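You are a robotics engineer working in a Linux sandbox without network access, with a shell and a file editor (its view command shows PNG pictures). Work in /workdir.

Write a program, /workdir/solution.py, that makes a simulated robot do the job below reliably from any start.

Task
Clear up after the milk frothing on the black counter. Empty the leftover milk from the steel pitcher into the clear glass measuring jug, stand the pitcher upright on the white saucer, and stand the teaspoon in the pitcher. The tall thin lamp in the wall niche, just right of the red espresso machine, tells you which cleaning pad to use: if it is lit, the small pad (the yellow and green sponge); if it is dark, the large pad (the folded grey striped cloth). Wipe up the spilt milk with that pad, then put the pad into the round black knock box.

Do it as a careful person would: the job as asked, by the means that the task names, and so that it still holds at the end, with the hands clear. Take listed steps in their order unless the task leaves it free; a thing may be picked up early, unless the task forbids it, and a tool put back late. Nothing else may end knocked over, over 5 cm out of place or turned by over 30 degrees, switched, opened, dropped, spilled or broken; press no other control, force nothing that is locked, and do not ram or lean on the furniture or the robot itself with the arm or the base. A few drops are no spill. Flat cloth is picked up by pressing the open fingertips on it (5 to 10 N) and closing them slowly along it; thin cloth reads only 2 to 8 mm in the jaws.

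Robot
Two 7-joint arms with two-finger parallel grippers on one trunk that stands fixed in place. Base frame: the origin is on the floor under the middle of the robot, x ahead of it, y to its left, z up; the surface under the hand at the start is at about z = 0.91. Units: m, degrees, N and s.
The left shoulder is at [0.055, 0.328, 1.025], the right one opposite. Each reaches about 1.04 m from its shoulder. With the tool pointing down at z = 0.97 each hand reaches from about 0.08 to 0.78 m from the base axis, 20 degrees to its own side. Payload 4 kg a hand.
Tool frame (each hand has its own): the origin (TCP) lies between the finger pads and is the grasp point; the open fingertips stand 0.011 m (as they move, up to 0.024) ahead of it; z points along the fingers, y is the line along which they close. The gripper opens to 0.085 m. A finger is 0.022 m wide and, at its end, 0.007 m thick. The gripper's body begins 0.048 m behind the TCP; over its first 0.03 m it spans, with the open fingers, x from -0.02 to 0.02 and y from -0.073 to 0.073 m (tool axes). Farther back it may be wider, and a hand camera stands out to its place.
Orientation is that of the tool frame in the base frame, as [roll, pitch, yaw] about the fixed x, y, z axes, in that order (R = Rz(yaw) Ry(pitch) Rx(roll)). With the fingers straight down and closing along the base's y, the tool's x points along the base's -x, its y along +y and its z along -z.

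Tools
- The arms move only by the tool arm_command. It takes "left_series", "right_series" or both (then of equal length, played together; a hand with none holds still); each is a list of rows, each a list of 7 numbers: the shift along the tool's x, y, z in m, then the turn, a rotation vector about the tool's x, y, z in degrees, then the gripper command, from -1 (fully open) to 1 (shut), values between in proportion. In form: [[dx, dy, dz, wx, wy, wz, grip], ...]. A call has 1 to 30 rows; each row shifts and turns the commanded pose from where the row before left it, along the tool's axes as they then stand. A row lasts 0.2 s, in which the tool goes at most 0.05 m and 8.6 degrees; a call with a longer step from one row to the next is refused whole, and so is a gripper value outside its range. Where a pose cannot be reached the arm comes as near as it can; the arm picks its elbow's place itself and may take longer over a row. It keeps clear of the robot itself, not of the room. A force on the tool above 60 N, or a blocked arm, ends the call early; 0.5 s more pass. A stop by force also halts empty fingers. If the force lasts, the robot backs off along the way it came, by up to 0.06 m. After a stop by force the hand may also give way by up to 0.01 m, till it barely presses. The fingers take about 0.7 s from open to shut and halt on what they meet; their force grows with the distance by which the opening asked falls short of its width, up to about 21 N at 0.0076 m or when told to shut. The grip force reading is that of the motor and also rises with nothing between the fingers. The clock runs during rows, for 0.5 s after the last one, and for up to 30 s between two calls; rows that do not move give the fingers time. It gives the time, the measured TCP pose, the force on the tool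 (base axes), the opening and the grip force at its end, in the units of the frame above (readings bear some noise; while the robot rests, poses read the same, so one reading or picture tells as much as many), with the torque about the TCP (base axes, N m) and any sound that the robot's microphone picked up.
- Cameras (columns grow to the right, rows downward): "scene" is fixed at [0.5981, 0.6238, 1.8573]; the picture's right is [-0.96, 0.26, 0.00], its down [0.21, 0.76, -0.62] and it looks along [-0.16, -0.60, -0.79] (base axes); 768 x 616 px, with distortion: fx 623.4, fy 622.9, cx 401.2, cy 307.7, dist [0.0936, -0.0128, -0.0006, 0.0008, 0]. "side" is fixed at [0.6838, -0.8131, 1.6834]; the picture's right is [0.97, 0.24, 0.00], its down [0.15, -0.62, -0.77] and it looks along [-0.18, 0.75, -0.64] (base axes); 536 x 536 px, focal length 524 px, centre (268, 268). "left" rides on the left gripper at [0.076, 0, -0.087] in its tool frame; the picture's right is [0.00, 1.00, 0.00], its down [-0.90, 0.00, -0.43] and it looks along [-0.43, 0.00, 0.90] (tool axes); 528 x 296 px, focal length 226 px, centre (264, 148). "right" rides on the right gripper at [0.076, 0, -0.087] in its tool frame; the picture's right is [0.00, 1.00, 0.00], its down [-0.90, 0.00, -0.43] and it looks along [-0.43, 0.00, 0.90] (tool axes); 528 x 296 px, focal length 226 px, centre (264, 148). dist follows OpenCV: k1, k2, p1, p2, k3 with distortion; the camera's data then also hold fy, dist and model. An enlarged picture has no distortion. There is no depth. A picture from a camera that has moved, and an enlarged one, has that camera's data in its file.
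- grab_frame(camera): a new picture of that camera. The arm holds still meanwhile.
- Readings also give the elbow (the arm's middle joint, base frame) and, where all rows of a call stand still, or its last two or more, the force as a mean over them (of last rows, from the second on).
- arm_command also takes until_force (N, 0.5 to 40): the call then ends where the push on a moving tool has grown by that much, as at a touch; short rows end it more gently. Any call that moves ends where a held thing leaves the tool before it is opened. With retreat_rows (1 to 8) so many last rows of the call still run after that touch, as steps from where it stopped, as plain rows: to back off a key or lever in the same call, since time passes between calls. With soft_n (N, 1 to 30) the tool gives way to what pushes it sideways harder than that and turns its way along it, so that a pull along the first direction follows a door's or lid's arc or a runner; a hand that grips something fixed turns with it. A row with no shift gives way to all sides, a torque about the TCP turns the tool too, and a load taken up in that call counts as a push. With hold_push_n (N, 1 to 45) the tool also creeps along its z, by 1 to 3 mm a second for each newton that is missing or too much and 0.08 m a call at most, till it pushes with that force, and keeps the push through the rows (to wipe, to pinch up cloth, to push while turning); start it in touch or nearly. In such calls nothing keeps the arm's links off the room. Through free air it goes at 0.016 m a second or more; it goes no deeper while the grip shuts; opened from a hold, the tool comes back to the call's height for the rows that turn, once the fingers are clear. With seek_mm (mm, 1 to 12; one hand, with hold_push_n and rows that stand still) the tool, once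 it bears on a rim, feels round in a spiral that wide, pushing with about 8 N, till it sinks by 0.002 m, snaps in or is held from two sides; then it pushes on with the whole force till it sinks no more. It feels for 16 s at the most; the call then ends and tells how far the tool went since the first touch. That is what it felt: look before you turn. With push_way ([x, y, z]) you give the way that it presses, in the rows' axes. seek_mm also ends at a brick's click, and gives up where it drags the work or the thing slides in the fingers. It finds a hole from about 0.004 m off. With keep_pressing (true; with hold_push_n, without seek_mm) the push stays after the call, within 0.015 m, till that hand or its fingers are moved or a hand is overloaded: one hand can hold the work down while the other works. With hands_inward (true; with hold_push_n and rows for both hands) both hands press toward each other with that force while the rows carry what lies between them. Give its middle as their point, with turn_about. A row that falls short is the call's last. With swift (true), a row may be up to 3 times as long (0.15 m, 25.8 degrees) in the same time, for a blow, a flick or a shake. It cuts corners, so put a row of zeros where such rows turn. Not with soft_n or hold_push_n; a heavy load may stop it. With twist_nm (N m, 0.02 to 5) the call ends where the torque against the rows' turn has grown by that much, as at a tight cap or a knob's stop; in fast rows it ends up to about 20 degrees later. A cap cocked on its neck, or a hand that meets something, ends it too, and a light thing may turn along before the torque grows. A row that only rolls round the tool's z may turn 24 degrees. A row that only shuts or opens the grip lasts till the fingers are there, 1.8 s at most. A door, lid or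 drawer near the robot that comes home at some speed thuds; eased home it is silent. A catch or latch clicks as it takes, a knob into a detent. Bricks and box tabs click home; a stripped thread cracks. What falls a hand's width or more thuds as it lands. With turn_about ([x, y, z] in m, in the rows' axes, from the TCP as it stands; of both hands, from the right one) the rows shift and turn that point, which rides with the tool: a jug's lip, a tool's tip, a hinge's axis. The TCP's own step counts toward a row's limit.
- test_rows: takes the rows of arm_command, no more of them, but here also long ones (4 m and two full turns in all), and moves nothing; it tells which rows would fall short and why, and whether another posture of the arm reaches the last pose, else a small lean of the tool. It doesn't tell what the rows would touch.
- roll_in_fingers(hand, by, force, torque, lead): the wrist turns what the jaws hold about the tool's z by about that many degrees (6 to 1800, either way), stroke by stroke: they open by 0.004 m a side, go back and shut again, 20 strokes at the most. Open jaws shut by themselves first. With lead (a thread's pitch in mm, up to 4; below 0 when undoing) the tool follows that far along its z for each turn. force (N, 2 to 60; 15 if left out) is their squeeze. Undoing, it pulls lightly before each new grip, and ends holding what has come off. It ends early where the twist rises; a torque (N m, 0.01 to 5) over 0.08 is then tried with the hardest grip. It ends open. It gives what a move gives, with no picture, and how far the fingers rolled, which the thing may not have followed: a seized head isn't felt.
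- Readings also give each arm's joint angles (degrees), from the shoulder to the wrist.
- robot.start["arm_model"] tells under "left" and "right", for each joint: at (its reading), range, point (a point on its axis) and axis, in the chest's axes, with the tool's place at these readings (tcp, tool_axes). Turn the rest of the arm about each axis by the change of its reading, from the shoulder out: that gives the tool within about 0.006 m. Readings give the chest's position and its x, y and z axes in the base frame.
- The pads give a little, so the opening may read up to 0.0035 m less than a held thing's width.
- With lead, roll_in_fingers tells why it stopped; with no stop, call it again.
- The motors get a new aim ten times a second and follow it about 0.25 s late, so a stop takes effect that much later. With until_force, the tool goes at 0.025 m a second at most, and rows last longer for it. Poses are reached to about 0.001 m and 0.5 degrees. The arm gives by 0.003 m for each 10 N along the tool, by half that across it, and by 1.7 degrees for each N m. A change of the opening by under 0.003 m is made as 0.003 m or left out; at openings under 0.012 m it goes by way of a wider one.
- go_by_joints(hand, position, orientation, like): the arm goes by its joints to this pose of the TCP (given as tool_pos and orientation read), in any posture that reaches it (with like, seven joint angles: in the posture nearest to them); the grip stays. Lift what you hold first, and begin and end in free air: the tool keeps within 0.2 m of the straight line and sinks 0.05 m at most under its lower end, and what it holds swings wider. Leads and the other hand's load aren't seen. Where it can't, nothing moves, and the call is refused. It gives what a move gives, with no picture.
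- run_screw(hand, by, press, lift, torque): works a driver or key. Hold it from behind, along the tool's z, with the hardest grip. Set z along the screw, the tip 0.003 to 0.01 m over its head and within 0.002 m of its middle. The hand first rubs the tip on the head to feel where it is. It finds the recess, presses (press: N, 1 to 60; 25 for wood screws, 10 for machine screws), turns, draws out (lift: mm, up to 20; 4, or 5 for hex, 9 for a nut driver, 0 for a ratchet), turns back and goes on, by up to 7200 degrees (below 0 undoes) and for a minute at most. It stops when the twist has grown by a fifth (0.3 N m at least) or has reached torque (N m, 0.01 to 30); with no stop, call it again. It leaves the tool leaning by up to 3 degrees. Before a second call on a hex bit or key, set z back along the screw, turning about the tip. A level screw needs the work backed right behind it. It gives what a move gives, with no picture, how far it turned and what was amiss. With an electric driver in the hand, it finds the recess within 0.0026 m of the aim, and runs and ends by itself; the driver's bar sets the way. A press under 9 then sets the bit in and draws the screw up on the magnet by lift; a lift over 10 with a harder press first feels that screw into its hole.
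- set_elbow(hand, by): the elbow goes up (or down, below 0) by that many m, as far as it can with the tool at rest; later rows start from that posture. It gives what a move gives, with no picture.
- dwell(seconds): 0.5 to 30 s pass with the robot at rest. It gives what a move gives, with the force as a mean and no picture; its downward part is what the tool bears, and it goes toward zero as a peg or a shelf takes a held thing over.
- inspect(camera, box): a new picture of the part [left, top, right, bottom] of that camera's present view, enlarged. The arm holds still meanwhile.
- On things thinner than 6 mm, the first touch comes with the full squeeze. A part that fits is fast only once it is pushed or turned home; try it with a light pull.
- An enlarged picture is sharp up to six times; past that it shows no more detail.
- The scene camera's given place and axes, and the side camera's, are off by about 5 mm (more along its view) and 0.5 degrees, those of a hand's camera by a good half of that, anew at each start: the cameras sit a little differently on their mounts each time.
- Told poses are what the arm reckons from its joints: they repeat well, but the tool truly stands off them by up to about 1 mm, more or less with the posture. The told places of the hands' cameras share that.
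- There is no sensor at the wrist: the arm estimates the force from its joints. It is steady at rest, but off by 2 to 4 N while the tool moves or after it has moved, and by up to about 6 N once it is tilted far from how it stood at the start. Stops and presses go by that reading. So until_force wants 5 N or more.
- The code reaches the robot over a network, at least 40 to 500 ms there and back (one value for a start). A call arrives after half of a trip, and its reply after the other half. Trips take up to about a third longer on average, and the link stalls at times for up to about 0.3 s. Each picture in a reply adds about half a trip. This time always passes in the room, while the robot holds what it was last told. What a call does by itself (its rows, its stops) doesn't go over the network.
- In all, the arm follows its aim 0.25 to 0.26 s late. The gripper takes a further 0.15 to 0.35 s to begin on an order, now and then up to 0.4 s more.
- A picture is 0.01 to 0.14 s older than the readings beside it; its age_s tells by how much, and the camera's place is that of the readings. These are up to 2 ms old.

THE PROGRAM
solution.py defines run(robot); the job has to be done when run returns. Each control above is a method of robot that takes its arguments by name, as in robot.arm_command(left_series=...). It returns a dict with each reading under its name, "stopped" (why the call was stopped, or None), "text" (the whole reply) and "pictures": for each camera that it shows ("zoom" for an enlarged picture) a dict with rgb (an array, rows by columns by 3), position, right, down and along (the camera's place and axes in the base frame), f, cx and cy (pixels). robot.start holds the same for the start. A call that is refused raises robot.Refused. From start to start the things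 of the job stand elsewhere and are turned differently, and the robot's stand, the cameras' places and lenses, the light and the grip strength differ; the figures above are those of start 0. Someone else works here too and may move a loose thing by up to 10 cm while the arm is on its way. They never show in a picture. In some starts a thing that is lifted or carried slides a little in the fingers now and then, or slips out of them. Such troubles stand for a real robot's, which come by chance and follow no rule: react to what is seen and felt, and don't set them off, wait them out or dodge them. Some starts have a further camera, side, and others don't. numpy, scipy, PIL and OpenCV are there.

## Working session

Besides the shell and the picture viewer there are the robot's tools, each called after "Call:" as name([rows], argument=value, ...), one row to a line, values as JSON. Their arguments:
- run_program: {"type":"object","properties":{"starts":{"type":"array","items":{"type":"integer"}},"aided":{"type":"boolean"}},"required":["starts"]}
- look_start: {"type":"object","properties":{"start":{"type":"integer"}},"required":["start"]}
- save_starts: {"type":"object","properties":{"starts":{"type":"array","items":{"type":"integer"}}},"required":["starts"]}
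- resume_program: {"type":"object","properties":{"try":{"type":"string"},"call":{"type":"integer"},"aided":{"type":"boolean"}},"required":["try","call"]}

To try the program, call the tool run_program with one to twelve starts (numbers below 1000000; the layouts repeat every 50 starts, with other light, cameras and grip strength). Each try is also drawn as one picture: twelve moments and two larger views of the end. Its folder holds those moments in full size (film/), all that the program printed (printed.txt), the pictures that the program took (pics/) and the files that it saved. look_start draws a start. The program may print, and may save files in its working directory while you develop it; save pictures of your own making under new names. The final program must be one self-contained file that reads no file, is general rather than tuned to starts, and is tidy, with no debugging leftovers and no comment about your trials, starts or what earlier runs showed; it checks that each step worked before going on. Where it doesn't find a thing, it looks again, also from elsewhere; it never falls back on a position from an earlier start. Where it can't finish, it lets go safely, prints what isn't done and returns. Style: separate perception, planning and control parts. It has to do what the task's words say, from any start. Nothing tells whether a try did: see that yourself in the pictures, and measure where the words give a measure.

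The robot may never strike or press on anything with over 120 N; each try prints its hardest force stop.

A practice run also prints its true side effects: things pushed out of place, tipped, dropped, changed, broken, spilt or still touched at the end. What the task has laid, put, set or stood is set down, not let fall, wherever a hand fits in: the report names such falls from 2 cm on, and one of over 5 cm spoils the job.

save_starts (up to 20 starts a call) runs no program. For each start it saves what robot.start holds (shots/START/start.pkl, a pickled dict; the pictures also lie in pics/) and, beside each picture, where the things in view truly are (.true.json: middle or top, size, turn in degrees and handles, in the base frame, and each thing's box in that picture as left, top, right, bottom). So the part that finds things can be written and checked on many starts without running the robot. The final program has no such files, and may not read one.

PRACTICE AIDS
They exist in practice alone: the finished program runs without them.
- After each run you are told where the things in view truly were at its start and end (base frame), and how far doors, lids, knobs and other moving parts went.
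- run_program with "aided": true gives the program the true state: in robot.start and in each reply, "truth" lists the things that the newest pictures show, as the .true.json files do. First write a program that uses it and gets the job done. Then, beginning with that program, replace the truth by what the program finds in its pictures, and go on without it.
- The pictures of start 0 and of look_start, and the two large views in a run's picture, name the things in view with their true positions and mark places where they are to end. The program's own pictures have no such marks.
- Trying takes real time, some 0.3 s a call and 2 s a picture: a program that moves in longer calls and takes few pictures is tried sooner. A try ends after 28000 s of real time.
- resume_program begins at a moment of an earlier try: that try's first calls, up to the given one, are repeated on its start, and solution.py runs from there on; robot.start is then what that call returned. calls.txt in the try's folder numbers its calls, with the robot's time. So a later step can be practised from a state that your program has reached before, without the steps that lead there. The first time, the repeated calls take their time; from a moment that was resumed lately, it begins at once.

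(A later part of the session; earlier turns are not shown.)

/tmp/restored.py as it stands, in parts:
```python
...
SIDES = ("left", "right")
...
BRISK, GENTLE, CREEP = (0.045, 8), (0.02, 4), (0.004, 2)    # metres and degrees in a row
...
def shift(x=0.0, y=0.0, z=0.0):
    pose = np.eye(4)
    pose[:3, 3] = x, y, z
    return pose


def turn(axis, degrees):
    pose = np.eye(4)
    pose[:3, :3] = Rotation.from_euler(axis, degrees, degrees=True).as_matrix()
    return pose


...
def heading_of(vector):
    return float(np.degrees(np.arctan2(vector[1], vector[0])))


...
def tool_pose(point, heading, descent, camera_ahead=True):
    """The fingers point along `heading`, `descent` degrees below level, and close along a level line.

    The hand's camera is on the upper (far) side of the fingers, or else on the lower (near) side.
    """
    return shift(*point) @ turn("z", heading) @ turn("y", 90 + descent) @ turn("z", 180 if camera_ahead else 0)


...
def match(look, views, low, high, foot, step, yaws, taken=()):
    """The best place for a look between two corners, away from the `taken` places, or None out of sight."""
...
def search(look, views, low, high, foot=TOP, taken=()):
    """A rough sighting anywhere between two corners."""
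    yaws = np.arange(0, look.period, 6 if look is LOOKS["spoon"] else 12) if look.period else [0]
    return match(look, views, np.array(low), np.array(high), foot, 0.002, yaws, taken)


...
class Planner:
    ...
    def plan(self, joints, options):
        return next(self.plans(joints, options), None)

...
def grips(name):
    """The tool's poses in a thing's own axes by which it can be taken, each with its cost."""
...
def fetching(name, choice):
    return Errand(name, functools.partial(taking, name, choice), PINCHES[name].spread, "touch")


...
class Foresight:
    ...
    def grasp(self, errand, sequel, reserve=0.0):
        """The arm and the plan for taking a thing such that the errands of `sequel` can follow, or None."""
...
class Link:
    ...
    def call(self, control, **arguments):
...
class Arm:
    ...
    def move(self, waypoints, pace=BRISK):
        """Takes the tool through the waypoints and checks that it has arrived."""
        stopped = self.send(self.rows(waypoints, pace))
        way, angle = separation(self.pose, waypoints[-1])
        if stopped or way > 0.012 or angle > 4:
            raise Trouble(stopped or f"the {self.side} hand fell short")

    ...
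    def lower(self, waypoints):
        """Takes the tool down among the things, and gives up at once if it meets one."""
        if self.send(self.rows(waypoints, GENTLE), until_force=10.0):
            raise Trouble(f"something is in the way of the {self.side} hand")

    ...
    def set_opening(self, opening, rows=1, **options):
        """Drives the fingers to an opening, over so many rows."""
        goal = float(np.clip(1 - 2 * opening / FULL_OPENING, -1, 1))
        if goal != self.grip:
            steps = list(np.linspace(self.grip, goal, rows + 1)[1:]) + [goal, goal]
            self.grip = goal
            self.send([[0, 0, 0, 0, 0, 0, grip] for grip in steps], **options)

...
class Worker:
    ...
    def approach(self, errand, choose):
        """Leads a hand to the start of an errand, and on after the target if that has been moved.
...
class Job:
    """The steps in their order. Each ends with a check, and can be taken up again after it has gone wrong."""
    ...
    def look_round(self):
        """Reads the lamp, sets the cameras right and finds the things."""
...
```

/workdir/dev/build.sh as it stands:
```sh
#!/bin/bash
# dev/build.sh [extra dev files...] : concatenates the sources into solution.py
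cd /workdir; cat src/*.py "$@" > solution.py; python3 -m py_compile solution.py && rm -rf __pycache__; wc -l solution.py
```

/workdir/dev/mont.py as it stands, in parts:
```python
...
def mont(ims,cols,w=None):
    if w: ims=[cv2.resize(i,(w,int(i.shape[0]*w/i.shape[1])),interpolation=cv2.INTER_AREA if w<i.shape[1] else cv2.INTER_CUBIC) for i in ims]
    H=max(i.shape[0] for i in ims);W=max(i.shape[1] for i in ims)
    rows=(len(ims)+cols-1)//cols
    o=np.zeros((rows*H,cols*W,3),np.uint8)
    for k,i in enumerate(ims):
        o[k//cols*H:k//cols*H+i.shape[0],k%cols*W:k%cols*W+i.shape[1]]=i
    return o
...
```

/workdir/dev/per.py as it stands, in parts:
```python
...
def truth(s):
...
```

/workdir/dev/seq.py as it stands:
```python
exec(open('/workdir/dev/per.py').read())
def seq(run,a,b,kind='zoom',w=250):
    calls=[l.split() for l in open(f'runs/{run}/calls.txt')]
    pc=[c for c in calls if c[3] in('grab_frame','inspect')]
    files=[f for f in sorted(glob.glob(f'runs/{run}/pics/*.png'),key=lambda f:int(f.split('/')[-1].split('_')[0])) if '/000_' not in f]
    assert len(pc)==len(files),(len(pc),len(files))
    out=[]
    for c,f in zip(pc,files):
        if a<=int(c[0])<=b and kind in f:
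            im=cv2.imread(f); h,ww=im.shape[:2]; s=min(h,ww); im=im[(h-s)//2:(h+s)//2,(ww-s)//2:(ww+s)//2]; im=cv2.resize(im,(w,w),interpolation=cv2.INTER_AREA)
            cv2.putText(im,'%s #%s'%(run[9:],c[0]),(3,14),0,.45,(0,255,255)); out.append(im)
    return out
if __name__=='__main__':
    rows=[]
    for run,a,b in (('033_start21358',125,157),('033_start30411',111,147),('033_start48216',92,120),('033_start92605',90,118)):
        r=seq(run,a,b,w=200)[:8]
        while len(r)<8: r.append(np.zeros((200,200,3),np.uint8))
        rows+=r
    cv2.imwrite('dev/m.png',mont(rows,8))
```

```bash
cd /workdir && ls -d runs/04* | tr '\n' ' '; echo; for d in runs/04[4-9]*463592*; do echo == $d; ls $d; cat $d/printed.txt | cut -c1-400 | head -30; done; R=$(ls -d runs/04[23]_start463592); head -50 $R/calls.txt | cut -c1-200
```

```text
runs/040_start22 runs/040_start30411 runs/040_start45 runs/040_start73132 runs/042_start176265 runs/042_start187193 runs/042_start299950 runs/042_start39254 runs/042_start414399 runs/042_start48670 runs/042_start544119 runs/042_start548526 runs/042_start644002 runs/042_start666094 runs/042_start730827 runs/042_start848274 runs/043_start310346 runs/043_start339101 runs/043_start344628 runs/043_start363312 runs/043_start380208 runs/043_start460990 runs/043_start463592 runs/043_start520853 runs/043_start536772 runs/043_start602782 runs/043_start714281 runs/043_start806855 runs/044_start463592 runs/045_start463592 runs/046_start463592 
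== runs/044_start463592
calls.txt
film
film.png
pics
printed.txt
solution.py
right 0.0087 21.2 [0.599, -0.334, 1.083] -59.0 10 tool in pitcher [-0.0495 -0.0175  0.0246] hd 98.5
== runs/045_start463592
calls.txt
film
film.png
pics
printed.txt
solution.py
right 0.0059 14.0 [0.685, -0.046, 0.987] -4.0 12 tool in pitcher [-0.0522 -0.022   0.0163] hd 96.5
== runs/046_start463592
calls.txt
film
film.png
pics
printed.txt
solution.py
right 0.0105 26.9 [0.599, -0.334, 0.959] -60.0 0 tool in pitcher [-0.0504 -0.0175  0.0155] hd 98.7
1 2.9 s go_by_joints
2 2.9 s grab_frame
3 3.1 s inspect
4 5.8 s go_by_joints
5 8.4 s go_by_joints
6 14.2 s go_by_joints
7 14.3 s grab_frame
8 14.5 s grab_frame
9 14.6 s grab_frame
10 14.7 s grab_frame
11 25.9 s grab_frame
12 26.1 s grab_frame
13 26.2 s grab_frame
14 26.3 s grab_frame
15 33.7 s go_by_joints
16 33.8 s grab_frame
17 34.0 s grab_frame
18 34.1 s grab_frame
19 34.3 s grab_frame
20 37.4 s inspect
21 37.5 s inspect
22 39.4 s arm_command
23 39.5 s grab_frame
24 39.6 s grab_frame
25 39.8 s grab_frame
26 40.0 s grab_frame
27 43.3 s inspect
28 43.5 s inspect
29 45.4 s arm_command
30 47.4 s arm_command
31 49.4 s arm_command
32 54.0 s arm_command
33 58.6 s arm_command
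34 59.8 s arm_command
35 62.2 s arm_command
36 64.2 s arm_command
37 66.2 s arm_command
38 69.7 s go_by_joints
39 75.1 s go_by_joints
40 79.0 s go_by_joints
41 79.1 s grab_frame
42 79.2 s grab_frame
43 79.3 s grab_frame
44 79.5 s grab_frame
45 82.9 s inspect
46 83.1 s inspect
47 83.3 s inspect
48 86.0 s arm_command
49 89.0 s arm_command
50 89.1 s grab_frame
```

```bash
cd /workdir && cat src/30_tracking.py
```

```text
# ---------------------------------------------------------------- perception: keeping track of things

class Eyes:
    """The cameras."""

    def __init__(self, link, arms):
        self.link, self.arms = link, arms
        pictures = link.robot.start["pictures"]
        self.mounts = {camera: np.eye(4) for camera in pictures}
        self.first = [self.view_of(camera, pictures[camera]) for camera in SIDES]

    def view_of(self, camera, picture):
        return View(camera, picture, self.mounts[camera], [limb for arm in self.arms for limb in arm.limbs()])

    def view(self, camera):
        return self.view_of(camera, self.link.call("grab_frame", camera=camera)["pictures"][camera])

    def views(self):
        return [self.view(camera) for camera in self.mounts]

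    def close_up(self, view, point, reach):
        """An enlarged picture of a ball round a point, from a camera that still stands as in `view`."""
        box = view.box_round(point, reach)
        if box is None:
            return view
        close = self.view_of(view.camera, self.link.call("inspect", camera=view.camera, box=box)["pictures"]["zoom"])
        close.counter_level = view.counter_level
        return close

    def close_ups(self, views, point, reach):
        """Enlarged pictures from the cameras that see most of a place."""
        sights = np.array([view.sight_of(point, reach) for view in views])
        chosen = [index for index in np.argsort(-sights)[:3] if sights[index] > max(0.6 * sights.max(), 0.2)]
        return [self.close_up(views[index], point, reach + 0.04) for index in chosen]


class Scene:
    """Where things stood when they were last seen."""

    def __init__(self, eyes):
        self.eyes = eyes
        self.things = {}                        # sightings of what stands by itself
        self.loose = set(LOOKS)                 # what should be standing by itself
        self.stowed = set()                     # what has been let go inside another thing
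        self.machine = None                     # the espresso machine's corner
        self.spill = np.zeros((0, 2))           # points with milk on them

    def remove(self, name):
        self.loose.discard(name)
        self.things.pop(name, None)

    def expect(self, name, pose):
        """Notes that a thing has been left at or below a pose, till it is seen there."""
        self.loose.add(name)
        self.stowed.discard(name)
        self.things[name] = Sighting(self.standing(name, pose[:2, 3]), heading_of(pose[:2, 0]), 0.0)

    def standing(self, name, place):
        """Where the foot of a thing is that stands at a place: on the counter or in the saucer."""
        saucer = self.things.get("saucer")
        raised = name == "pitcher" and saucer and distance(place, saucer.place) < 0.025
        return np.r_[place[:2], TOP + SAUCER_WELL if raised else TOP]

    def note_machine(self, view):
        corner = find_machine([view])
        self.machine = self.machine if corner is None else corner

    def open_counter(self):
        """The corners of the part of the counter on which the things of the job may stand."""
        return self.machine + OPEN_COUNTER[0], self.machine + OPEN_COUNTER[1]

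    def cylinders(self, without=()):
        """Upright cylinders (x, y, radius, top) that cover the things."""
        cylinders = [(*placed(thing.pose, (offset, 0, 0))[:2], radius, thing.place[2] + height)
                     for name, thing in self.things.items() if name not in without for offset, radius, height in BULK[name]]
        if "spoon" in self.stowed and "pitcher" in self.things.keys() - without:
            cylinders.append((*self.things["pitcher"].place[:2], 0.05, TOP + 0.16))
        if len(self.spill) and "spill" not in without:
            middle, radius = cv2.minEnclosingCircle(self.spill.astype(np.float32))
            cylinders.append((*middle, radius, TOP + 0.003))
        return cylinders

    def partners(self, name):
        """A thing, and what may stand on or under it."""
        return ("pitcher", "saucer") if name in ("pitcher", "saucer") else (name,)

    def unblocked(self, views, name):
        """The views without the parts in which something taller stands before a flat thing."""
        if BULK[name][0][2] > 0.05:
            return views
        tall = [cylinder for cylinder in self.cylinders(self.partners(name)) if cylinder[3] > TOP + 0.05]
        return [view.without(tall) for view in views]

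    def seek(self, name, views, near=None):
        """The best match of a thing, anywhere or within a nudge of a sighting; None out of sight."""
        views = self.unblocked(views, name)
        taken = [thing.place for other, thing in self.things.items() if other not in self.partners(name)]
        if near is None:
            rough = search(LOOKS[name], views, *self.open_counter(), TOP, taken)
        else:
            rough = search(LOOKS[name], views, near.place[:2] - 0.125, near.place[:2] + 0.125, near.place[2], taken)
        return rough and refine(LOOKS[name], views, replace(rough, place=self.standing(name, rough.place)))

    def survey(self, views):
        """Finds what has not been found yet, and follows what is no longer at its place."""
        for name in sorted(self.loose, key=list(LOOKS).index):
            look, known = LOOKS[name], self.things.get(name)
            if known and max(view.sight_of(known.place, look.size) for view in self.unblocked(views, name)) < 0.6:
                continue
            found = self.seek(name, views, known)
            if found and found.score >= look.enough and not found.is_near(known):
                self.things[name] = found

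    def sight(self, name, near=None):
        """Looks round, and then closely at one thing; gives its sighting, or None.

        A weaker match will do where it only bears out the place at which the thing was before.
        """
        views, look, known = self.eyes.views(), LOOKS[name], self.things.get(name)
        self.survey(views)
        rough = self.seek(name, views, near)
        if rough is None:
            return None
        middle = rough.place + (0, 0, 0.8 * BULK[name][0][2])
        close = self.eyes.close_ups(self.unblocked(views, name), middle, look.size)
        found = pinpoint(look, self.unblocked(close, name), rough, known)
        if found is None or found.score < look.enough * (0.7 if found.is_near(known) else 1):
            return None
        self.things[name] = found
        return found

    def has_moved(self, name):
        """Whether a thing now shows at another place than before."""
        known = self.things[name]
        found = self.sight(name, known)
        return found is not None and not found.is_near(known)

    def shows_inside(self, name, tint, height, radius, share):
        """Whether a share of the disc at a height within a vessel shows a tint."""
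        centre = self.things[name].place + (0, 0, height)
        return tint_share(self.eyes.close_ups(self.eyes.views(), centre, radius), tint, centre, radius) > share

    def find_spill(self):
        """Looks for the largest patch of milk on the open counter; tells whether there is one."""
        views = [view.without(self.cylinders(["spill"])) for view in self.eyes.views()]
        low, high = self.open_counter()
        blobs = [blob for blob in find_milk(views, low, high - 0.05) or [] if len(blob) > 100]
        if blobs:
            self.spill = blobs[0]
        return bool(blobs)

    def is_wiped(self):
        """Looks closely at where the milk was; tells whether that place is in sight and clean."""
        middle, things = np.r_[self.spill.mean(0), TOP], self.cylinders(["spill"])
        views = self.eyes.close_ups([view.without(things) for view in self.eyes.views()], middle, 0.06)
        views = [view.without(things) for view in views]
        if max((view.sight_of(middle, 0.05) for view in views), default=0) < 0.7:
            return False
        return all(len(blob) < 20 for blob in find_milk(views, self.spill.min(0) - 0.02, self.spill.max(0) + 0.02))
```

```bash
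cd /workdir && cat > /tmp/look463.py <<'E'
exec(open('/workdir/dev/per.py').read())
src=open('/workdir/dev/seq.py').read().split("if __name__")[0].split('\n',1)[1]
exec(src)
r=seq('043_start463592',16,50,w=330)[:8]
while len(r)<8: r.append(np.zeros((330,330,3),np.uint8))
cv2.imwrite('dev/m.png',mont(r,4))
print(truth(463592%50))
E
python3 /tmp/look463.py; grep -n "def pinpoint" -A48 src/25_finding.py; cat runs/043_start463592/printed.txt | head
```

```text
{'pitcher': (np.float64(0.5095619302446637), np.float64(-0.2925627874814862), 95.0), 'jug': (np.float64(0.7587523890177997), np.float64(0.11920690653332475), 171.0), 'saucer': (0.7, -0.068, 12.0), 'spoon': (0.519, -0.155, -105.0), 'knock box': (0.723, 0.472, 215.0), 'sponge': (np.float64(0.376), np.float64(0.109), -143.13010235415598)}
187:def pinpoint(look, views, rough, known):
188-    """An exact sighting at a rough one's place, however it is turned; in doubt, the known heading stands."""
189-    fit = functools.partial(match, look, views, rough.place[:2] - 0.015, rough.place[:2] + 0.015, rough.place[2], 0.001)
190-    found = fit(np.arange(-4, look.period + 5, 4) if look.period else [0])
191-    if found and found.is_near(known):
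192-        kept = fit([known.yaw])
193-        if kept.score > found.score - 0.035:
194-            return kept
195-    return found
196-
197-
198-def find_milk(views, low, high):
199-    """The points of the counter on which milk lies, blob by blob, the largest first; None out of sight."""
200-    grid = Grid(low, high, 0.002)
201-    white = tinted(views, grid, TOP + 0.001, whiteness)
202-    if white is None:
203-        return None
204-    labels, count = ndimage.label(ndimage.binary_opening(white > 0.62))
205-    blobs = [np.c_[grid.x[labels == label], grid.y[labels == label]] for label in range(1, count + 1)]
206-    return sorted(blobs, key=len, reverse=True)
207-
208-
209-def find_machine(views):
210-    """The corner of the red espresso machine that points at the robot, or None."""
211-    grid = Grid((0.4, 0.3), (0.95, 0.9), 0.004)
212-    red = tinted(views, grid, TOP + 0.05, redness)
213-    if red is None:
214-        return None
215-    labels, count = ndimage.label(ndimage.binary_opening(red > 0.5, iterations=2))
216-    if count == 0:
217-        return None
218-    body = np.c_[grid.x.ravel(), grid.y.ravel()][labels.ravel() == np.bincount(labels[labels > 0]).argmax()]
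219-    return body[body.sum(1) < body.sum(1).min() + 0.15].min(0) if len(body) > 400 else None
220-
221-
222-def read_lamp(view):
223-    """Whether the lamp is lit, that is, outshines the orange wall; None where no tall thin pale bar shows before it."""
224-    ahead = np.r_[unit(heading_of(LAMP_NICHE - view.pose[:3, 3])), 0]
225-    wall = Grid((-0.3, -0.25), (0.3, 0.25), 0.002)
226-    rgb, seen = view.sample(LAMP_NICHE + wall.x[..., None] * np.cross(ahead, (0, 0, 1)) + wall.y[..., None] * (0, 0, 1), wall.step)
227-    red, green, blue = np.moveaxis(cv2.GaussianBlur(rgb, (0, 0), 0.8) + 0.01, -1, 0)
228-    orange = seen & (blue < 0.36 * red) & (green > 0.22 * red) & (green < 0.62 * red)
229-    pale = cv2.morphologyEx((seen & ((blue > 0.42 * red) | (green > 0.7 * red))).astype(np.uint8), cv2.MORPH_OPEN, np.ones((15, 2)))
230-    for rows, columns in ndimage.find_objects(ndimage.label(pale)[0]):
231-        height, width = (wall.step * (part.stop - part.start) for part in (rows, columns))
232-        if 0.15 < height < 0.42 and 0.008 < width < 0.3 * height and orange[rows, columns.stop + 2:columns.stop + 8].sum() > 3 * height / wall.step:
233-            glare = green[rows, columns] > min(1.1 * np.percentile(red[orange], 90), 0.9)
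234-            return bool(glare.any(axis=1).mean() > 0.5)
235-    return None
stand_pitcher: the pitcher is not to be seen
stand_spoon: stopped in row 5 (right hand): the held thing left the tool; the commanded pose is now the measured one
All done.
```

View /workdir/dev/m.png

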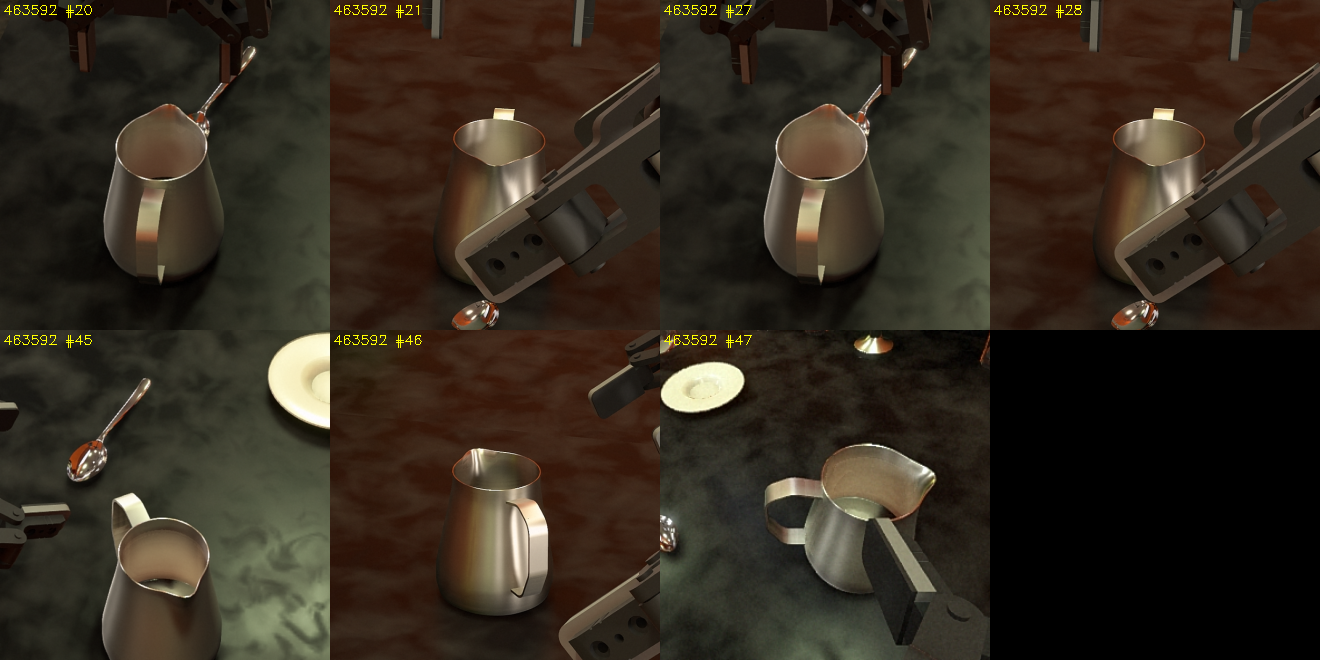

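```bash
cd /workdir && sed -n 48,66p runs/043_start463592/calls.txt; tail -25 runs/046_start463592/solution.py; cat runs/046_start463592/calls.txt | tail -3
```

```text
48 86.0 s arm_command
49 89.0 s arm_command
50 89.1 s grab_frame
51 89.2 s grab_frame
52 89.3 s grab_frame
53 89.5 s grab_frame
54 93.0 s inspect
55 93.2 s inspect
56 95.2 s arm_command
57 97.2 s arm_command
58 99.2 s arm_command
59 101.6 s arm_command
60 104.2 s go_by_joints
61 107.0 s go_by_joints
62 107.1 s grab_frame
63 107.2 s grab_frame
64 107.4 s grab_frame
65 107.6 s grab_frame
66 110.5 s inspect
                 "empty the pitcher into the jug": self.empty_pitcher,
                 "stand the pitcher on the saucer": self.stand_pitcher,
                 "stand the teaspoon in the pitcher": self.stand_spoon,
                 "wipe up the spilt milk": self.wipe_up,
                 "put the pad into the knock box": self.bin_pad}
        for index, step in enumerate(steps.values()):
            if not self.attempt(step):
                self.attempt(self.let_go)
                print("Not done:", "; ".join(list(steps)[index:]))
                return
        print("All done.")


def run(robot):
    Job(robot).run()

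def run(robot):
    s = robot.start
    r = robot.grab_frame(camera='side')
    for h in SIDES:
        pose = shift(*s[h + '_tool_pos']); pose[:3, :3] = Rotation.from_euler('xyz', s[h + '_orientation'], degrees=True).as_matrix()
        for t in r.get('truth') or []:
            if t['name'] == 'milk pitcher' and s[h + '_opening'] < .08:
                P = shift(*t['centre']) @ turn('z', t['yaw'])
                print(h, s[h + '_opening'], s[h + '_grasp_force'], t['centre'], t['yaw'], t['tilt'], 'tool in pitcher', (np.linalg.inv(P) @ pose)[:3, 3].round(4), 'hd', round(heading_of((np.linalg.inv(P) @ pose)[:2, 2]), 1))
57 97.2 s arm_command
58 99.2 s arm_command
59 99.3 s grab_frame
```

```bash
cd /workdir && cat > /tmp/probe.py <<'E'


def run(robot):
    s = robot.start
    r = robot.grab_frame(camera='side')
    for h in SIDES:
        pose = shift(*s[h + '_tool_pos']); pose[:3, :3] = Rotation.from_euler('xyz', s[h + '_orientation'], degrees=True).as_matrix()
        for t in r.get('truth') or []:
            if t['name'] == 'milk pitcher' and s[h + '_opening'] < .08:
                P = shift(*t['centre']) @ turn('z', t['yaw'])
                print(h, s[h + '_opening'], s[h + '_grasp_force'], s[h+'_force'], s[h + '_tool_pos'], t['centre'], t['yaw'], t['tilt'], 'tool in pitcher', (np.linalg.inv(P) @ pose)[:3, 3].round(4), 'hd', round(heading_of((np.linalg.inv(P) @ pose)[:2, 2]), 1))
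    robot.grab_frame(camera='right')
E
dev/build.sh /tmp/probe.py
```

```text
1922 solution.py
```

Call:
resume_program(try="043_start463592", call=56, aided=true)

```text
start 463592: the program ran to its end; ended at 96 s after 2 calls; force stops 0; side effects: sponge was laid on the spill, not wiped over it; picture: runs/047_start463592/film.png
truly, at the start (base frame, m): milk pitcher middle [0.511, -0.309, 0.958], turned 95.0 degrees; measuring jug middle [0.779, 0.116, 0.966], turned 171.0 degrees; saucer middle [0.7, -0.068, 0.919], turned 12.0 degrees; teaspoon middle [0.519, -0.155, 0.917], turned -105.0 degrees; sponge middle [0.376, 0.109, 0.926]; knock box middle [0.723, 0.472, 0.97], turned 125.0 degrees
truly, at the end (base frame, m): milk pitcher middle [0.586, -0.339, 0.958], turned -54.0 degrees; measuring jug middle [0.779, 0.116, 0.966], turned 171.0 degrees; saucer middle [0.7, -0.068, 0.919], turned 12.0 degrees; teaspoon middle [0.519, -0.155, 0.917], turned -105.0 degrees; sponge middle [0.376, 0.109, 0.926]; knock box middle [0.723, 0.472, 0.97], turned 125.0 degrees; right steam knob middle [0.711, 0.638, 1.346], turned to -0.0 degrees (shut 0.0, open 120.0); bar cloth middle [0.479, 0.431, 0.913], its own corners [[0.427, 0.475, 0.911], [0.425, 0.469, 0.913], [0.426, 0.468, 0.914], [0.429, 0.472, 0.917]], 28% lying open; tamper middle [0.915, -0.229, 0.958], turned -90.0 degrees; right steam arm middle [0.764, 0.583, 1.205], turned to 0.0 degrees (shut 0.0, open 100.0)
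truly, parts that move: right steam arm turns from 0 (shut) to 100 (open) degrees: 0 at the start, 0 to 0 on the way, 0 at the end; right steam knob turns from 0 (shut) to 120 (open) degrees: -0 at the start, -0 to -0 on the way, -0 at the end
right 0.0264 0.0 [-0.1, -0.3, 2.1] [0.4981, -0.3483, 1.0073] [0.586, -0.339, 0.958] -54.0 0 tool in pitcher [-0.0441 -0.0766  0.0493] hd 93.2
```

Call:
resume_program(try="043_start463592", call=57, aided=true)

```text
start 463592: the program ran to its end; ended at 98 s after 2 calls; force stops 0; side effects: sponge was laid on the spill, not wiped over it; picture: runs/048_start463592/film.png
truly, at the start (base frame, m): milk pitcher middle [0.511, -0.309, 0.958], turned 95.0 degrees; measuring jug middle [0.779, 0.116, 0.966], turned 171.0 degrees; saucer middle [0.7, -0.068, 0.919], turned 12.0 degrees; teaspoon middle [0.519, -0.155, 0.917], turned -105.0 degrees; sponge middle [0.376, 0.109, 0.926]; knock box middle [0.723, 0.472, 0.97], turned 125.0 degrees
truly, at the end (base frame, m): milk pitcher middle [0.599, -0.334, 0.958], turned -60.0 degrees; measuring jug middle [0.779, 0.116, 0.966], turned 171.0 degrees; saucer middle [0.7, -0.068, 0.919], turned 12.0 degrees; teaspoon middle [0.519, -0.155, 0.917], turned -105.0 degrees; sponge middle [0.376, 0.109, 0.926]; knock box middle [0.723, 0.472, 0.97], turned 125.0 degrees; tamper middle [0.915, -0.229, 0.958], turned -90.0 degrees; tasting glass middle [0.952, -0.391, 0.94], turned -90.0 degrees; right steam knob middle [0.711, 0.638, 1.346], turned to -0.0 degrees (shut 0.0, open 120.0); tasting glass middle [0.936, -0.116, 0.94], turned -90.0 degrees; bar cloth middle [0.479, 0.431, 0.913], its own corners [[0.427, 0.475, 0.911], [0.425, 0.469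, 0.913], [0.426, 0.468, 0.914], [0.429, 0.472, 0.917]], 28% lying open; right steam arm middle [0.764, 0.583, 1.205], turned to 0.0 degrees (shut 0.0, open 100.0); tamper middle [0.918, -0.568, 0.958], turned -90.0 degrees
truly, parts that move: right steam knob turns from 0 (shut) to 120 (open) degrees: -0 at the start, -0 to -0 on the way, -0 at the end; right steam arm turns from 0 (shut) to 100 (open) degrees: 0 at the start, 0 to 0 on the way, 0 at the end
right 0.0264 0.0 [0.8, 0.4, 1.8] [0.5587, -0.2988, 0.9735] [0.599, -0.334, 0.958] -60.0 0 tool in pitcher [-0.0506 -0.0173  0.0155] hd 98.9
```

```bash
cd /workdir && dev/build.sh && cmp solution.py /tmp/solution_041.py && echo restored
```

```text
1910 solution.py
restored
```

```bash
cd /workdir && ls runs/*/log.txt | cut -d/ -f2 | cut -d_ -f1 | sort | uniq -c | tr '\n' ' '; echo; f=$(ls runs/029_start57/log.txt); grep -n "" $f | sed -n 1,40p | cut -c1-230
```

```text
      3 016       3 019      12 024      12 026      12 027      12 028       3 029       6 030       3 031       1 034       4 040 
1:STEP look_round #0
2:  PLAN left cost 0.81/0.00 hd 25 dsc 45 cam -0.7 [0.45 0.27 1.28] [  38   -9    0   88 -140  -80  -63]
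3:#1 5/8 go_ l   [0.5769, 0.1713, 1.5409] F [-1.4, 2.0, 0.3] o 0.0852 0.0 [0, 0, 0, 0, 0, 0, 0]  
4:#2 11/17 go_ l   [0.4502, 0.2706, 1.2803] F [1.2, 0.5, 0.6] o 0.0852 0.0 [-1, 0, -1, 0, 0, 0, 0]  
5:  MACHINE [0.728 0.62 ]
6:  PLAN left cost 0.65/0.00 hd -15 dsc 45 cam 0.7 [0.4  0.37 1.33] [-37 -18   0  85 -34  83  47]
7:#5 17/30 go_ l   [0.5597, 0.3132, 1.6144] F [-0.5, 1.4, 0.8] o 0.0852 0.0 [1, 0, 0, 0, 1, -1, 0]  
8:#6 22/41 go_ l   [0.3998, 0.3698, 1.3301] F [0.2, 1.1, 0.8] o 0.0852 0.1 [3, 0, 2, 0, 1, -1, -1]  
9:  PLAN right cost 0.56/0.00 hd 15 dsc 45 cam 0.7 [ 0.4  -0.37  1.33] [-37 -18   0  85 -34  83  47]
10:#7 27/50 go_ r   [0.3296, -0.2807, 1.2894] F [-0.5, -0.2, -2.7] o 0.0852 0.0 [0, 0, 0, 0, 0, 0, 0]  
11:#8 31/58 go_ r   [0.3996, -0.3699, 1.3302] F [-1.4, 1.3, -2.0] o 0.0852 0.0 [3, 0, 2, 0, 1, -1, -1]  
12:  SURVEY pitcher 0.471 -0.413 105 s0.65 err 2 3 0
13:  SURVEY jug 0.789 -0.190 99 s0.27 err 1 2 -1
14:  SURVEY saucer 0.792 -0.444 0 s0.92 err -0 4 0
15:  SURVEY spoon 0.400 -0.175 -163 s0.64 err 0 0 1
16:  SURVEY sponge 0.409 0.156 1 s0.72 err -1 2 -0
17:  SURVEY cloth 0.480 0.427 104 s0.75 err -2 -4 1
18:STEP empty_pitcher #16
19:  PLAN right cost 1.69/0.60 hd 12 dsc 30 cam 0.9 [ 0.492 -0.479  0.972] [-66  11   0 138 -83  59 151]
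20:#17 51/110 go_ r   [0.4564, -0.4247, 1.1688] F [-1.5, 1.5, -0.8] o 0.0852 0.1 [7, 0, 7, 0, 0, -1, 0]  
21:#18 54/118 go_ r   [0.4199, -0.4945, 1.0144] F [-0.4, 2.3, -1.6] o 0.0852 0.0 [0, 0, 0, 0, 0, 0, 0]  
22:  SIGHT #19-24 pitcher 0.471 -0.414 105 s0.66 err 1 2 0
23:#25 64/144 arm r 3  [0.4189, -0.4942, 1.0143] F [-0.5, 1.5, -2.1] o 0.0852 0.0   
24:#26 66/148 arm r 3  [0.4189, -0.4944, 1.0142] F [0.1, 0.9, -2.8] o 0.026 0.1   
25:#27 68/154 arm r 7  [0.4922, -0.4792, 0.9718] F [-2.7, 0.4, -1.2] o 0.0256 0.0   
26:#28 71/161 arm r 5  [0.4921, -0.4787, 0.9723] F [-2.2, 2.5, 1.2] o 0.0104 28.1   
27:  HOLD pitcher centre in own axes [-16. -10.  48.] {'yaw': 108.0, 'tilt': 0, 'foot_top_z': [0.91, 1.007]}
28:#29 74/168 arm r 9  [0.4917, -0.4788, 1.1124] F [-0.9, 2.0, -5.1] o 0.0088 23.2   
29:  HOLD pitcher centre in own axes [-17.  -8.  40.] {'yaw': 109.0, 'tilt': 10, 'foot_top_z': [1.03, 1.148]}
30:  PLAN right cost 0.76/0.00 hd 6 dsc 29 cam 0.8 [ 0.824 -0.308  1.131] [ -35   42  -60   80 -110  -22  148]
31:#30 78/178 go_ r   [0.7134, -0.4363, 1.1352] F [-2.5, 2.2, -3.7] o 0.0088 23.6 [2, -1, 3, 0, -1, 2, 0]  
32:TROUBLE go_by_joints was refused: it found no way there; nothing moved
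33:#32 80/186 go_ r   [0.7881, -0.3731, 1.137] F [-1.1, 1.7, -4.0] o 0.0088 23.0 [-1, 1, -2, 0, 5, -1, -5]  
34:#33 82/194 go_ r   [0.823, -0.3042, 1.1242] F [-2.2, 1.8, -5.0] o 0.0088 23.1 [0, 0, 0, 0, 1, 0, -1]  
35:  SIGHT #34-39 jug 0.789 -0.191 99 s0.32 err 1 1 -1
36:  HOLD pitcher centre in own axes [-17.  -8.  40.] {'yaw': 109.0, 'tilt': 9, 'foot_top_z': [1.044, 1.16]}
37:#40 93/245 arm r 10  [0.8241, -0.307, 1.1455] F [-1.6, 2.2, -3.2] o 0.0088 23.4   
38:  SIGHT #41-46 jug 0.789 -0.191 99 s0.35 err 1 1 -1
39:#47 107/323 arm r 24  [0.8096, -0.2585, 1.1781] F [-2.6, 1.7, -3.4] o 0.0088 22.4   
40:#48 112/376 arm r 24  [0.7888, -0.1776, 1.1798] F [-3.0, 1.9, -4.4] o 0.0088 22.7   
```

```bash
cd /workdir && cat > /tmp/gr.py <<'E'
import glob,re,numpy as np
rows=[]
for f in sorted(glob.glob('/workdir/runs/0[2-4]*_start*/log.txt')):
    L=open(f).read().split('\n'); dsc=None; s=None
    for i,l in enumerate(L):
        m=re.match(r'  PLAN (\w+) cost \S+ hd (\S+) dsc (\S+) cam (\S+)',l)
        if m: plan=(m[1],float(m[2]),float(m[3]))
        m=re.match(r'  SIGHT \S+ pitcher (\S+) (\S+) (\S+) s\S+(?: err (\S+) (\S+) (\S+))?',l)
        if m: s=[float(x) if x else np.nan for x in m.groups()]
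        m=re.match(r"  HOLD pitcher centre in own axes \[\s*(\S+)\s+(\S+)\s+(\S+)\] \{'yaw': (\S+), 'tilt': (\S+),",l)
        if m and ' arm ' in L[i-1] and re.search(r' o 0\.02[4-7]',L[i-2]):
            o=float(re.search(r' o (\S+)',L[i-1])[1])
            yaw=np.radians(s[2]); e=np.array(s[3:5]); ex=e@[np.cos(yaw),np.sin(yaw)]; ey=e@[-np.sin(yaw),np.cos(yaw)]
            side=np.sign(np.sin(np.radians(plan[1]-s[2])))
            m2=next((re.match(r"  HOLD pitcher centre in own axes \[\s*(\S+)\s+(\S+)\s+(\S+)\] \{'yaw': (\S+), 'tilt': (\S+),",k) for k in L[i+1:i+4] if 'HOLD' in k),None)
            rows.append((o,plan[2],f.split('/')[-2],plan[0],round(ex,1),round(ey*side,1),s[5]*side,float(m[1]),float(m[2])*side,((float(m[4])-s[2]+180)%360-180)*side,m2 and m2[5]))
print('open dsc run arm ex e_along eyaw | cx c_along dyaw tilt')
for r in sorted(rows,key=lambda r:(r[1],r[0])): print(*r)
E
python3 /tmp/gr.py
```

```text
open dsc run arm ex e_along eyaw | cx c_along dyaw tilt
0.0054 10.0 024_start21 right -0.7 0.7 1.0 -15.0 2.0 -3.0 1
0.0054 10.0 026_start23 right 0.3 -1.4 2.0 -15.0 6.0 -3.0 0
0.0054 10.0 028_start456 right 0.3 -2.0 -1.0 -14.0 5.0 0.0 0
0.0054 10.0 031_start62 right -0.7 -0.7 -0.0 -20.0 1.0 -0.0 0
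0.0055 10.0 024_start12 left -1.5 -1.6 -0.0 -14.0 6.0 -1.0 0
0.0055 10.0 024_start8 right 1.7 1.5 -0.0 -15.0 5.0 -2.0 0
0.0055 10.0 026_start31 right 4.2 -0.6 0.0 -16.0 11.0 -5.0 0
0.0055 10.0 026_start8 right 0.7 1.9 0.0 -15.0 5.0 -1.0 0
0.0055 10.0 027_start18 right 1.8 -0.8 -1.0 -15.0 7.0 -2.0 0
0.0055 10.0 027_start20 right 0.6 -0.8 0.0 -15.0 5.0 -1.0 0
0.0055 10.0 028_start663 right 0.5 0.9 -0.0 -17.0 4.0 -2.0 0
0.0055 10.0 040_start73132 right -0.7 -1.9 -1.0 -15.0 6.0 -1.0 0
0.0056 10.0 024_start1 left 0.7 2.1 1.0 -16.0 5.0 -3.0 0
0.0056 10.0 024_start2 right 0.0 -0.0 0.0 -16.0 6.0 -2.0 1
0.0056 10.0 024_start3 right 1.3 0.6 -0.0 -14.0 9.0 -5.0 0
0.0056 10.0 024_start4 right 0.1 1.0 0.0 -16.0 2.0 -2.0 0
0.0056 10.0 024_start4 right 0.0 0.0 -0.0 -16.0 3.0 -1.0 0
0.0056 10.0 024_start4 right 0.0 0.0 -0.0 -16.0 3.0 -1.0 0
0.0056 10.0 024_start4 right -0.6 0.8 0.0 -15.0 4.0 -1.0 0
0.0056 10.0 024_start4 right 0.0 0.0 0.0 -16.0 3.0 -1.0 0
0.0056 10.0 024_start5 right -0.3 -1.0 0.0 -15.0 5.0 -1.0 1
0.0056 10.0 024_start6 right -1.0 -0.1 -0.0 -15.0 5.0 -2.0 0
0.0056 10.0 026_start14 right -1.0 -2.0 -0.0 -16.0 5.0 -1.0 0
0.0056 10.0 026_start4 right 0.1 1.0 0.0 -16.0 2.0 -1.0 0
0.0056 10.0 026_start5 right 0.0 0.0 0.0 -15.0 5.0 -1.0 0
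0.0056 10.0 027_start26 right 0.9 -0.5 0.0 -15.0 5.0 -1.0 0
0.0056 10.0 027_start27 right 1.7 2.3 0.0 -15.0 5.0 -1.0 0
0.0056 10.0 027_start29 left 0.8 -1.2 -0.0 -16.0 7.0 -2.0 0
0.0056 10.0 027_start30 right 0.0 0.0 -0.0 -15.0 6.0 -2.0 0
0.0056 10.0 027_start34 right -0.6 0.8 1.0 -15.0 4.0 -3.0 0
0.0056 10.0 028_start151 right 2.6 1.8 0.0 -15.0 9.0 -6.0 0
0.0056 10.0 028_start252 right 1.7 1.0 -0.0 -15.0 7.0 -3.0 0
0.0056 10.0 028_start559 left -1.0 2.0 1.0 -13.0 4.0 -3.0 0
0.0056 10.0 028_start82 right 0.6 -1.3 -0.0 -15.0 7.0 -2.0 0
0.0056 10.0 028_start87 right 0.6 1.3 1.0 -15.0 5.0 -3.0 0
0.0056 10.0 028_start88 right 0.5 -1.9 0.0 -15.0 5.0 -1.0 1
0.0056 10.0 029_start57 right 2.7 -0.7 2.0 -16.0 10.0 -5.0 0
0.0056 10.0 029_start57 right 1.0 -2.8 1.0 -14.0 5.0 -2.0 2
0.0056 10.0 030_start71 right 0.0 0.0 -0.0 -14.0 6.0 -2.0 0
0.0056 10.0 030_start80 right -0.4 -1.4 -1.0 -15.0 5.0 -1.0 0
0.0056 10.0 031_start78 right -0.9 1.1 -1.0 -15.0 3.0 0.0 2
0.0056 10.0 040_start30411 right -2.2 -0.0 0.0 -16.0 3.0 -1.0 0
0.0057 10.0 026_start19 right 1.7 2.3 0.0 -16.0 5.0 -3.0 0
0.0057 10.0 028_start353 right -0.9 3.5 0.0 -16.0 3.0 -4.0 0
0.0057 10.0 029_start55 right -1.9 0.6 -0.0 -15.0 3.0 -1.0 0
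0.0057 10.0 029_start55 right -1.0 -1.0 -1.0 -15.0 2.0 -1.0 1
0.0057 10.0 030_start69 right -0.8 -1.1 -0.0 -16.0 5.0 -2.0 0
0.0057 10.0 030_start70 right -1.4 0.1 0.0 -14.0 5.0 -1.0 0
0.0057 10.0 030_start72 right -2.2 0.0 -0.0 -14.0 5.0 -2.0 0
0.0058 10.0 024_start9 left -0.6 -0.8 -1.0 -14.0 6.0 -1.0 0
0.0058 10.0 027_start25 left -1.4 -0.0 -0.0 -15.0 4.0 -2.0 0
0.0058 10.0 027_start28 right -1.1 -0.8 0.0 -15.0 5.0 -1.0 0
0.0058 10.0 040_start45 left 1.4 -2.6 0.0 -15.0 7.0 -2.0 1
0.0056 17.0 026_start10 right 2.1 0.9 -0.0 -15.0 7.0 -2.0 1
0.0056 17.0 031_start75 left -1.0 2.0 0.0 -14.0 5.0 -2.0 0
0.0057 17.0 029_start55 right -0.9 -1.8 -0.0 -16.0 7.0 -2.0 1
0.0071 24.0 028_start86 right 0.6 3.6 0.0 -17.0 6.0 -2.0 0
0.0076 24.0 026_start24 right 0.4 2.2 -1.0 -16.0 7.0 -1.0 0
0.0076 24.0 027_start16 left -1.4 0.1 0.0 -16.0 6.0 -2.0 3
0.0077 24.0 024_start0 right -0.9 -0.4 -1.0 -15.0 7.0 -2.0 2
0.0077 24.0 028_start89 left 2.1 0.8 -1.0 -17.0 10.0 -2.0 1
0.008 24.0 028_start85 right -2.3 -2.8 -0.0 -15.0 7.0 -1.0 5
0.0081 24.0 026_start22 right -2.3 -2.2 -0.0 -17.0 7.0 -2.0 5
0.0081 24.0 040_start22 right -2.3 -2.2 0.0 -16.0 8.0 -2.0 5
0.0084 24.0 027_start33 right 1.8 -0.8 -0.0 -16.0 9.0 -3.0 6
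0.0075 30.0 026_start17 right 0.5 1.9 -0.0 -17.0 7.0 -2.0 0
0.0081 30.0 027_start15 right -0.0 2.0 -1.0 -17.0 7.0 -2.0 1
0.0084 30.0 026_start7 right -1.2 0.7 -0.0 -16.0 9.0 -1.0 1
0.0089 30.0 024_start7 right -1.2 0.7 -0.0 -16.0 8.0 -1.0 0
0.0089 30.0 030_start107 right 1.5 -1.7 -0.0 -17.0 10.0 -1.0 1
0.0104 30.0 029_start57 right 1.7 1.5 -0.0 -16.0 10.0 -3.0 10
```

```bash
cd /workdir && cat > /tmp/probe.py <<'E'


TESTS = [(.026, 10, .0675, .003, 0), (.020, 10, .0675, .003, 0), (.020, 10, .0675, .003, .003), (.017, 10, .0675, .003, 0),
         (.020, 24, .0647, .003, 0), (.020, 24, .067, .003, 0), (.020, 24, .069, .003, 0), (.020, 24, .062, .003, 0),
         (.020, 30, .0635, .003, 0), (.020, 30, .066, .003, 0), (.020, 30, .0685, .003, 0), (.020, 30, .061, .003, 0)]
def run(robot):
    job = Job(robot); job.look_round(); w = job.worker
    arm, path = w.approach(fetching('pitcher', grips('pitcher')), lambda: w.foresight.grasp(fetching('pitcher', grips('pitcher')), []))
    arm.set_opening(.026); arm.lower(path[:2])
    def true():
        r = w.link.call('grab_frame', camera=arm.side)
        t = next(t for t in r['truth'] if t['name'] == 'milk pitcher')
        return shift(*t['centre'][:2], t['centre'][2] - .048) @ turn('z', t['yaw']) @ shift(.0165), t['tilt']
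    P, _ = true()
    side = 90 * np.sign((np.linalg.inv(P) @ path[2])[1, 2])
    def show(tag):
        Q, tilt = true(); g = np.linalg.inv(Q) @ arm.pose
        return '%s %s hd %.0f t%d o%.1f' % (tag, (1000 * g[:3, 3] * (1, side / 90, 1)).round().astype(int), heading_of(g[:2, 2]) * side / 90, tilt, 1000 * arm.opening)
    for spread, d, z, depth, ex in TESTS:
        try:
            P, _ = true()
            pose = P @ shift(-0.068 + ex, 0, z) @ turn('y', 6) @ tool_pose((0, 0, 0), side, d) @ shift(z=depth)
            short = pose @ shift(z=-.05)
            arm.move([short], GENTLE); arm.set_opening(spread); arm.move([pose], GENTLE); a = show('in')
            arm.set_opening(0, rows=3); b = show('shut')
            here = arm.pose; arm.move([shift(z=.03) @ here], GENTLE); c = show('up')
            arm.move([shift(z=.001) @ here], GENTLE); arm.set_opening(spread, rows=3); arm.move([short], GENTLE); e = np.linalg.inv(P) @ true()[0]
            print(spread, d, z, depth, ex, '|', a, '|', b, '|', c, '| left', (1000 * e[:2, 3]).round(), flush=True)
        except Trouble as t:
            print(spread, d, z, t); break
E
dev/build.sh /tmp/probe.py
```

```text
1940 solution.py
```

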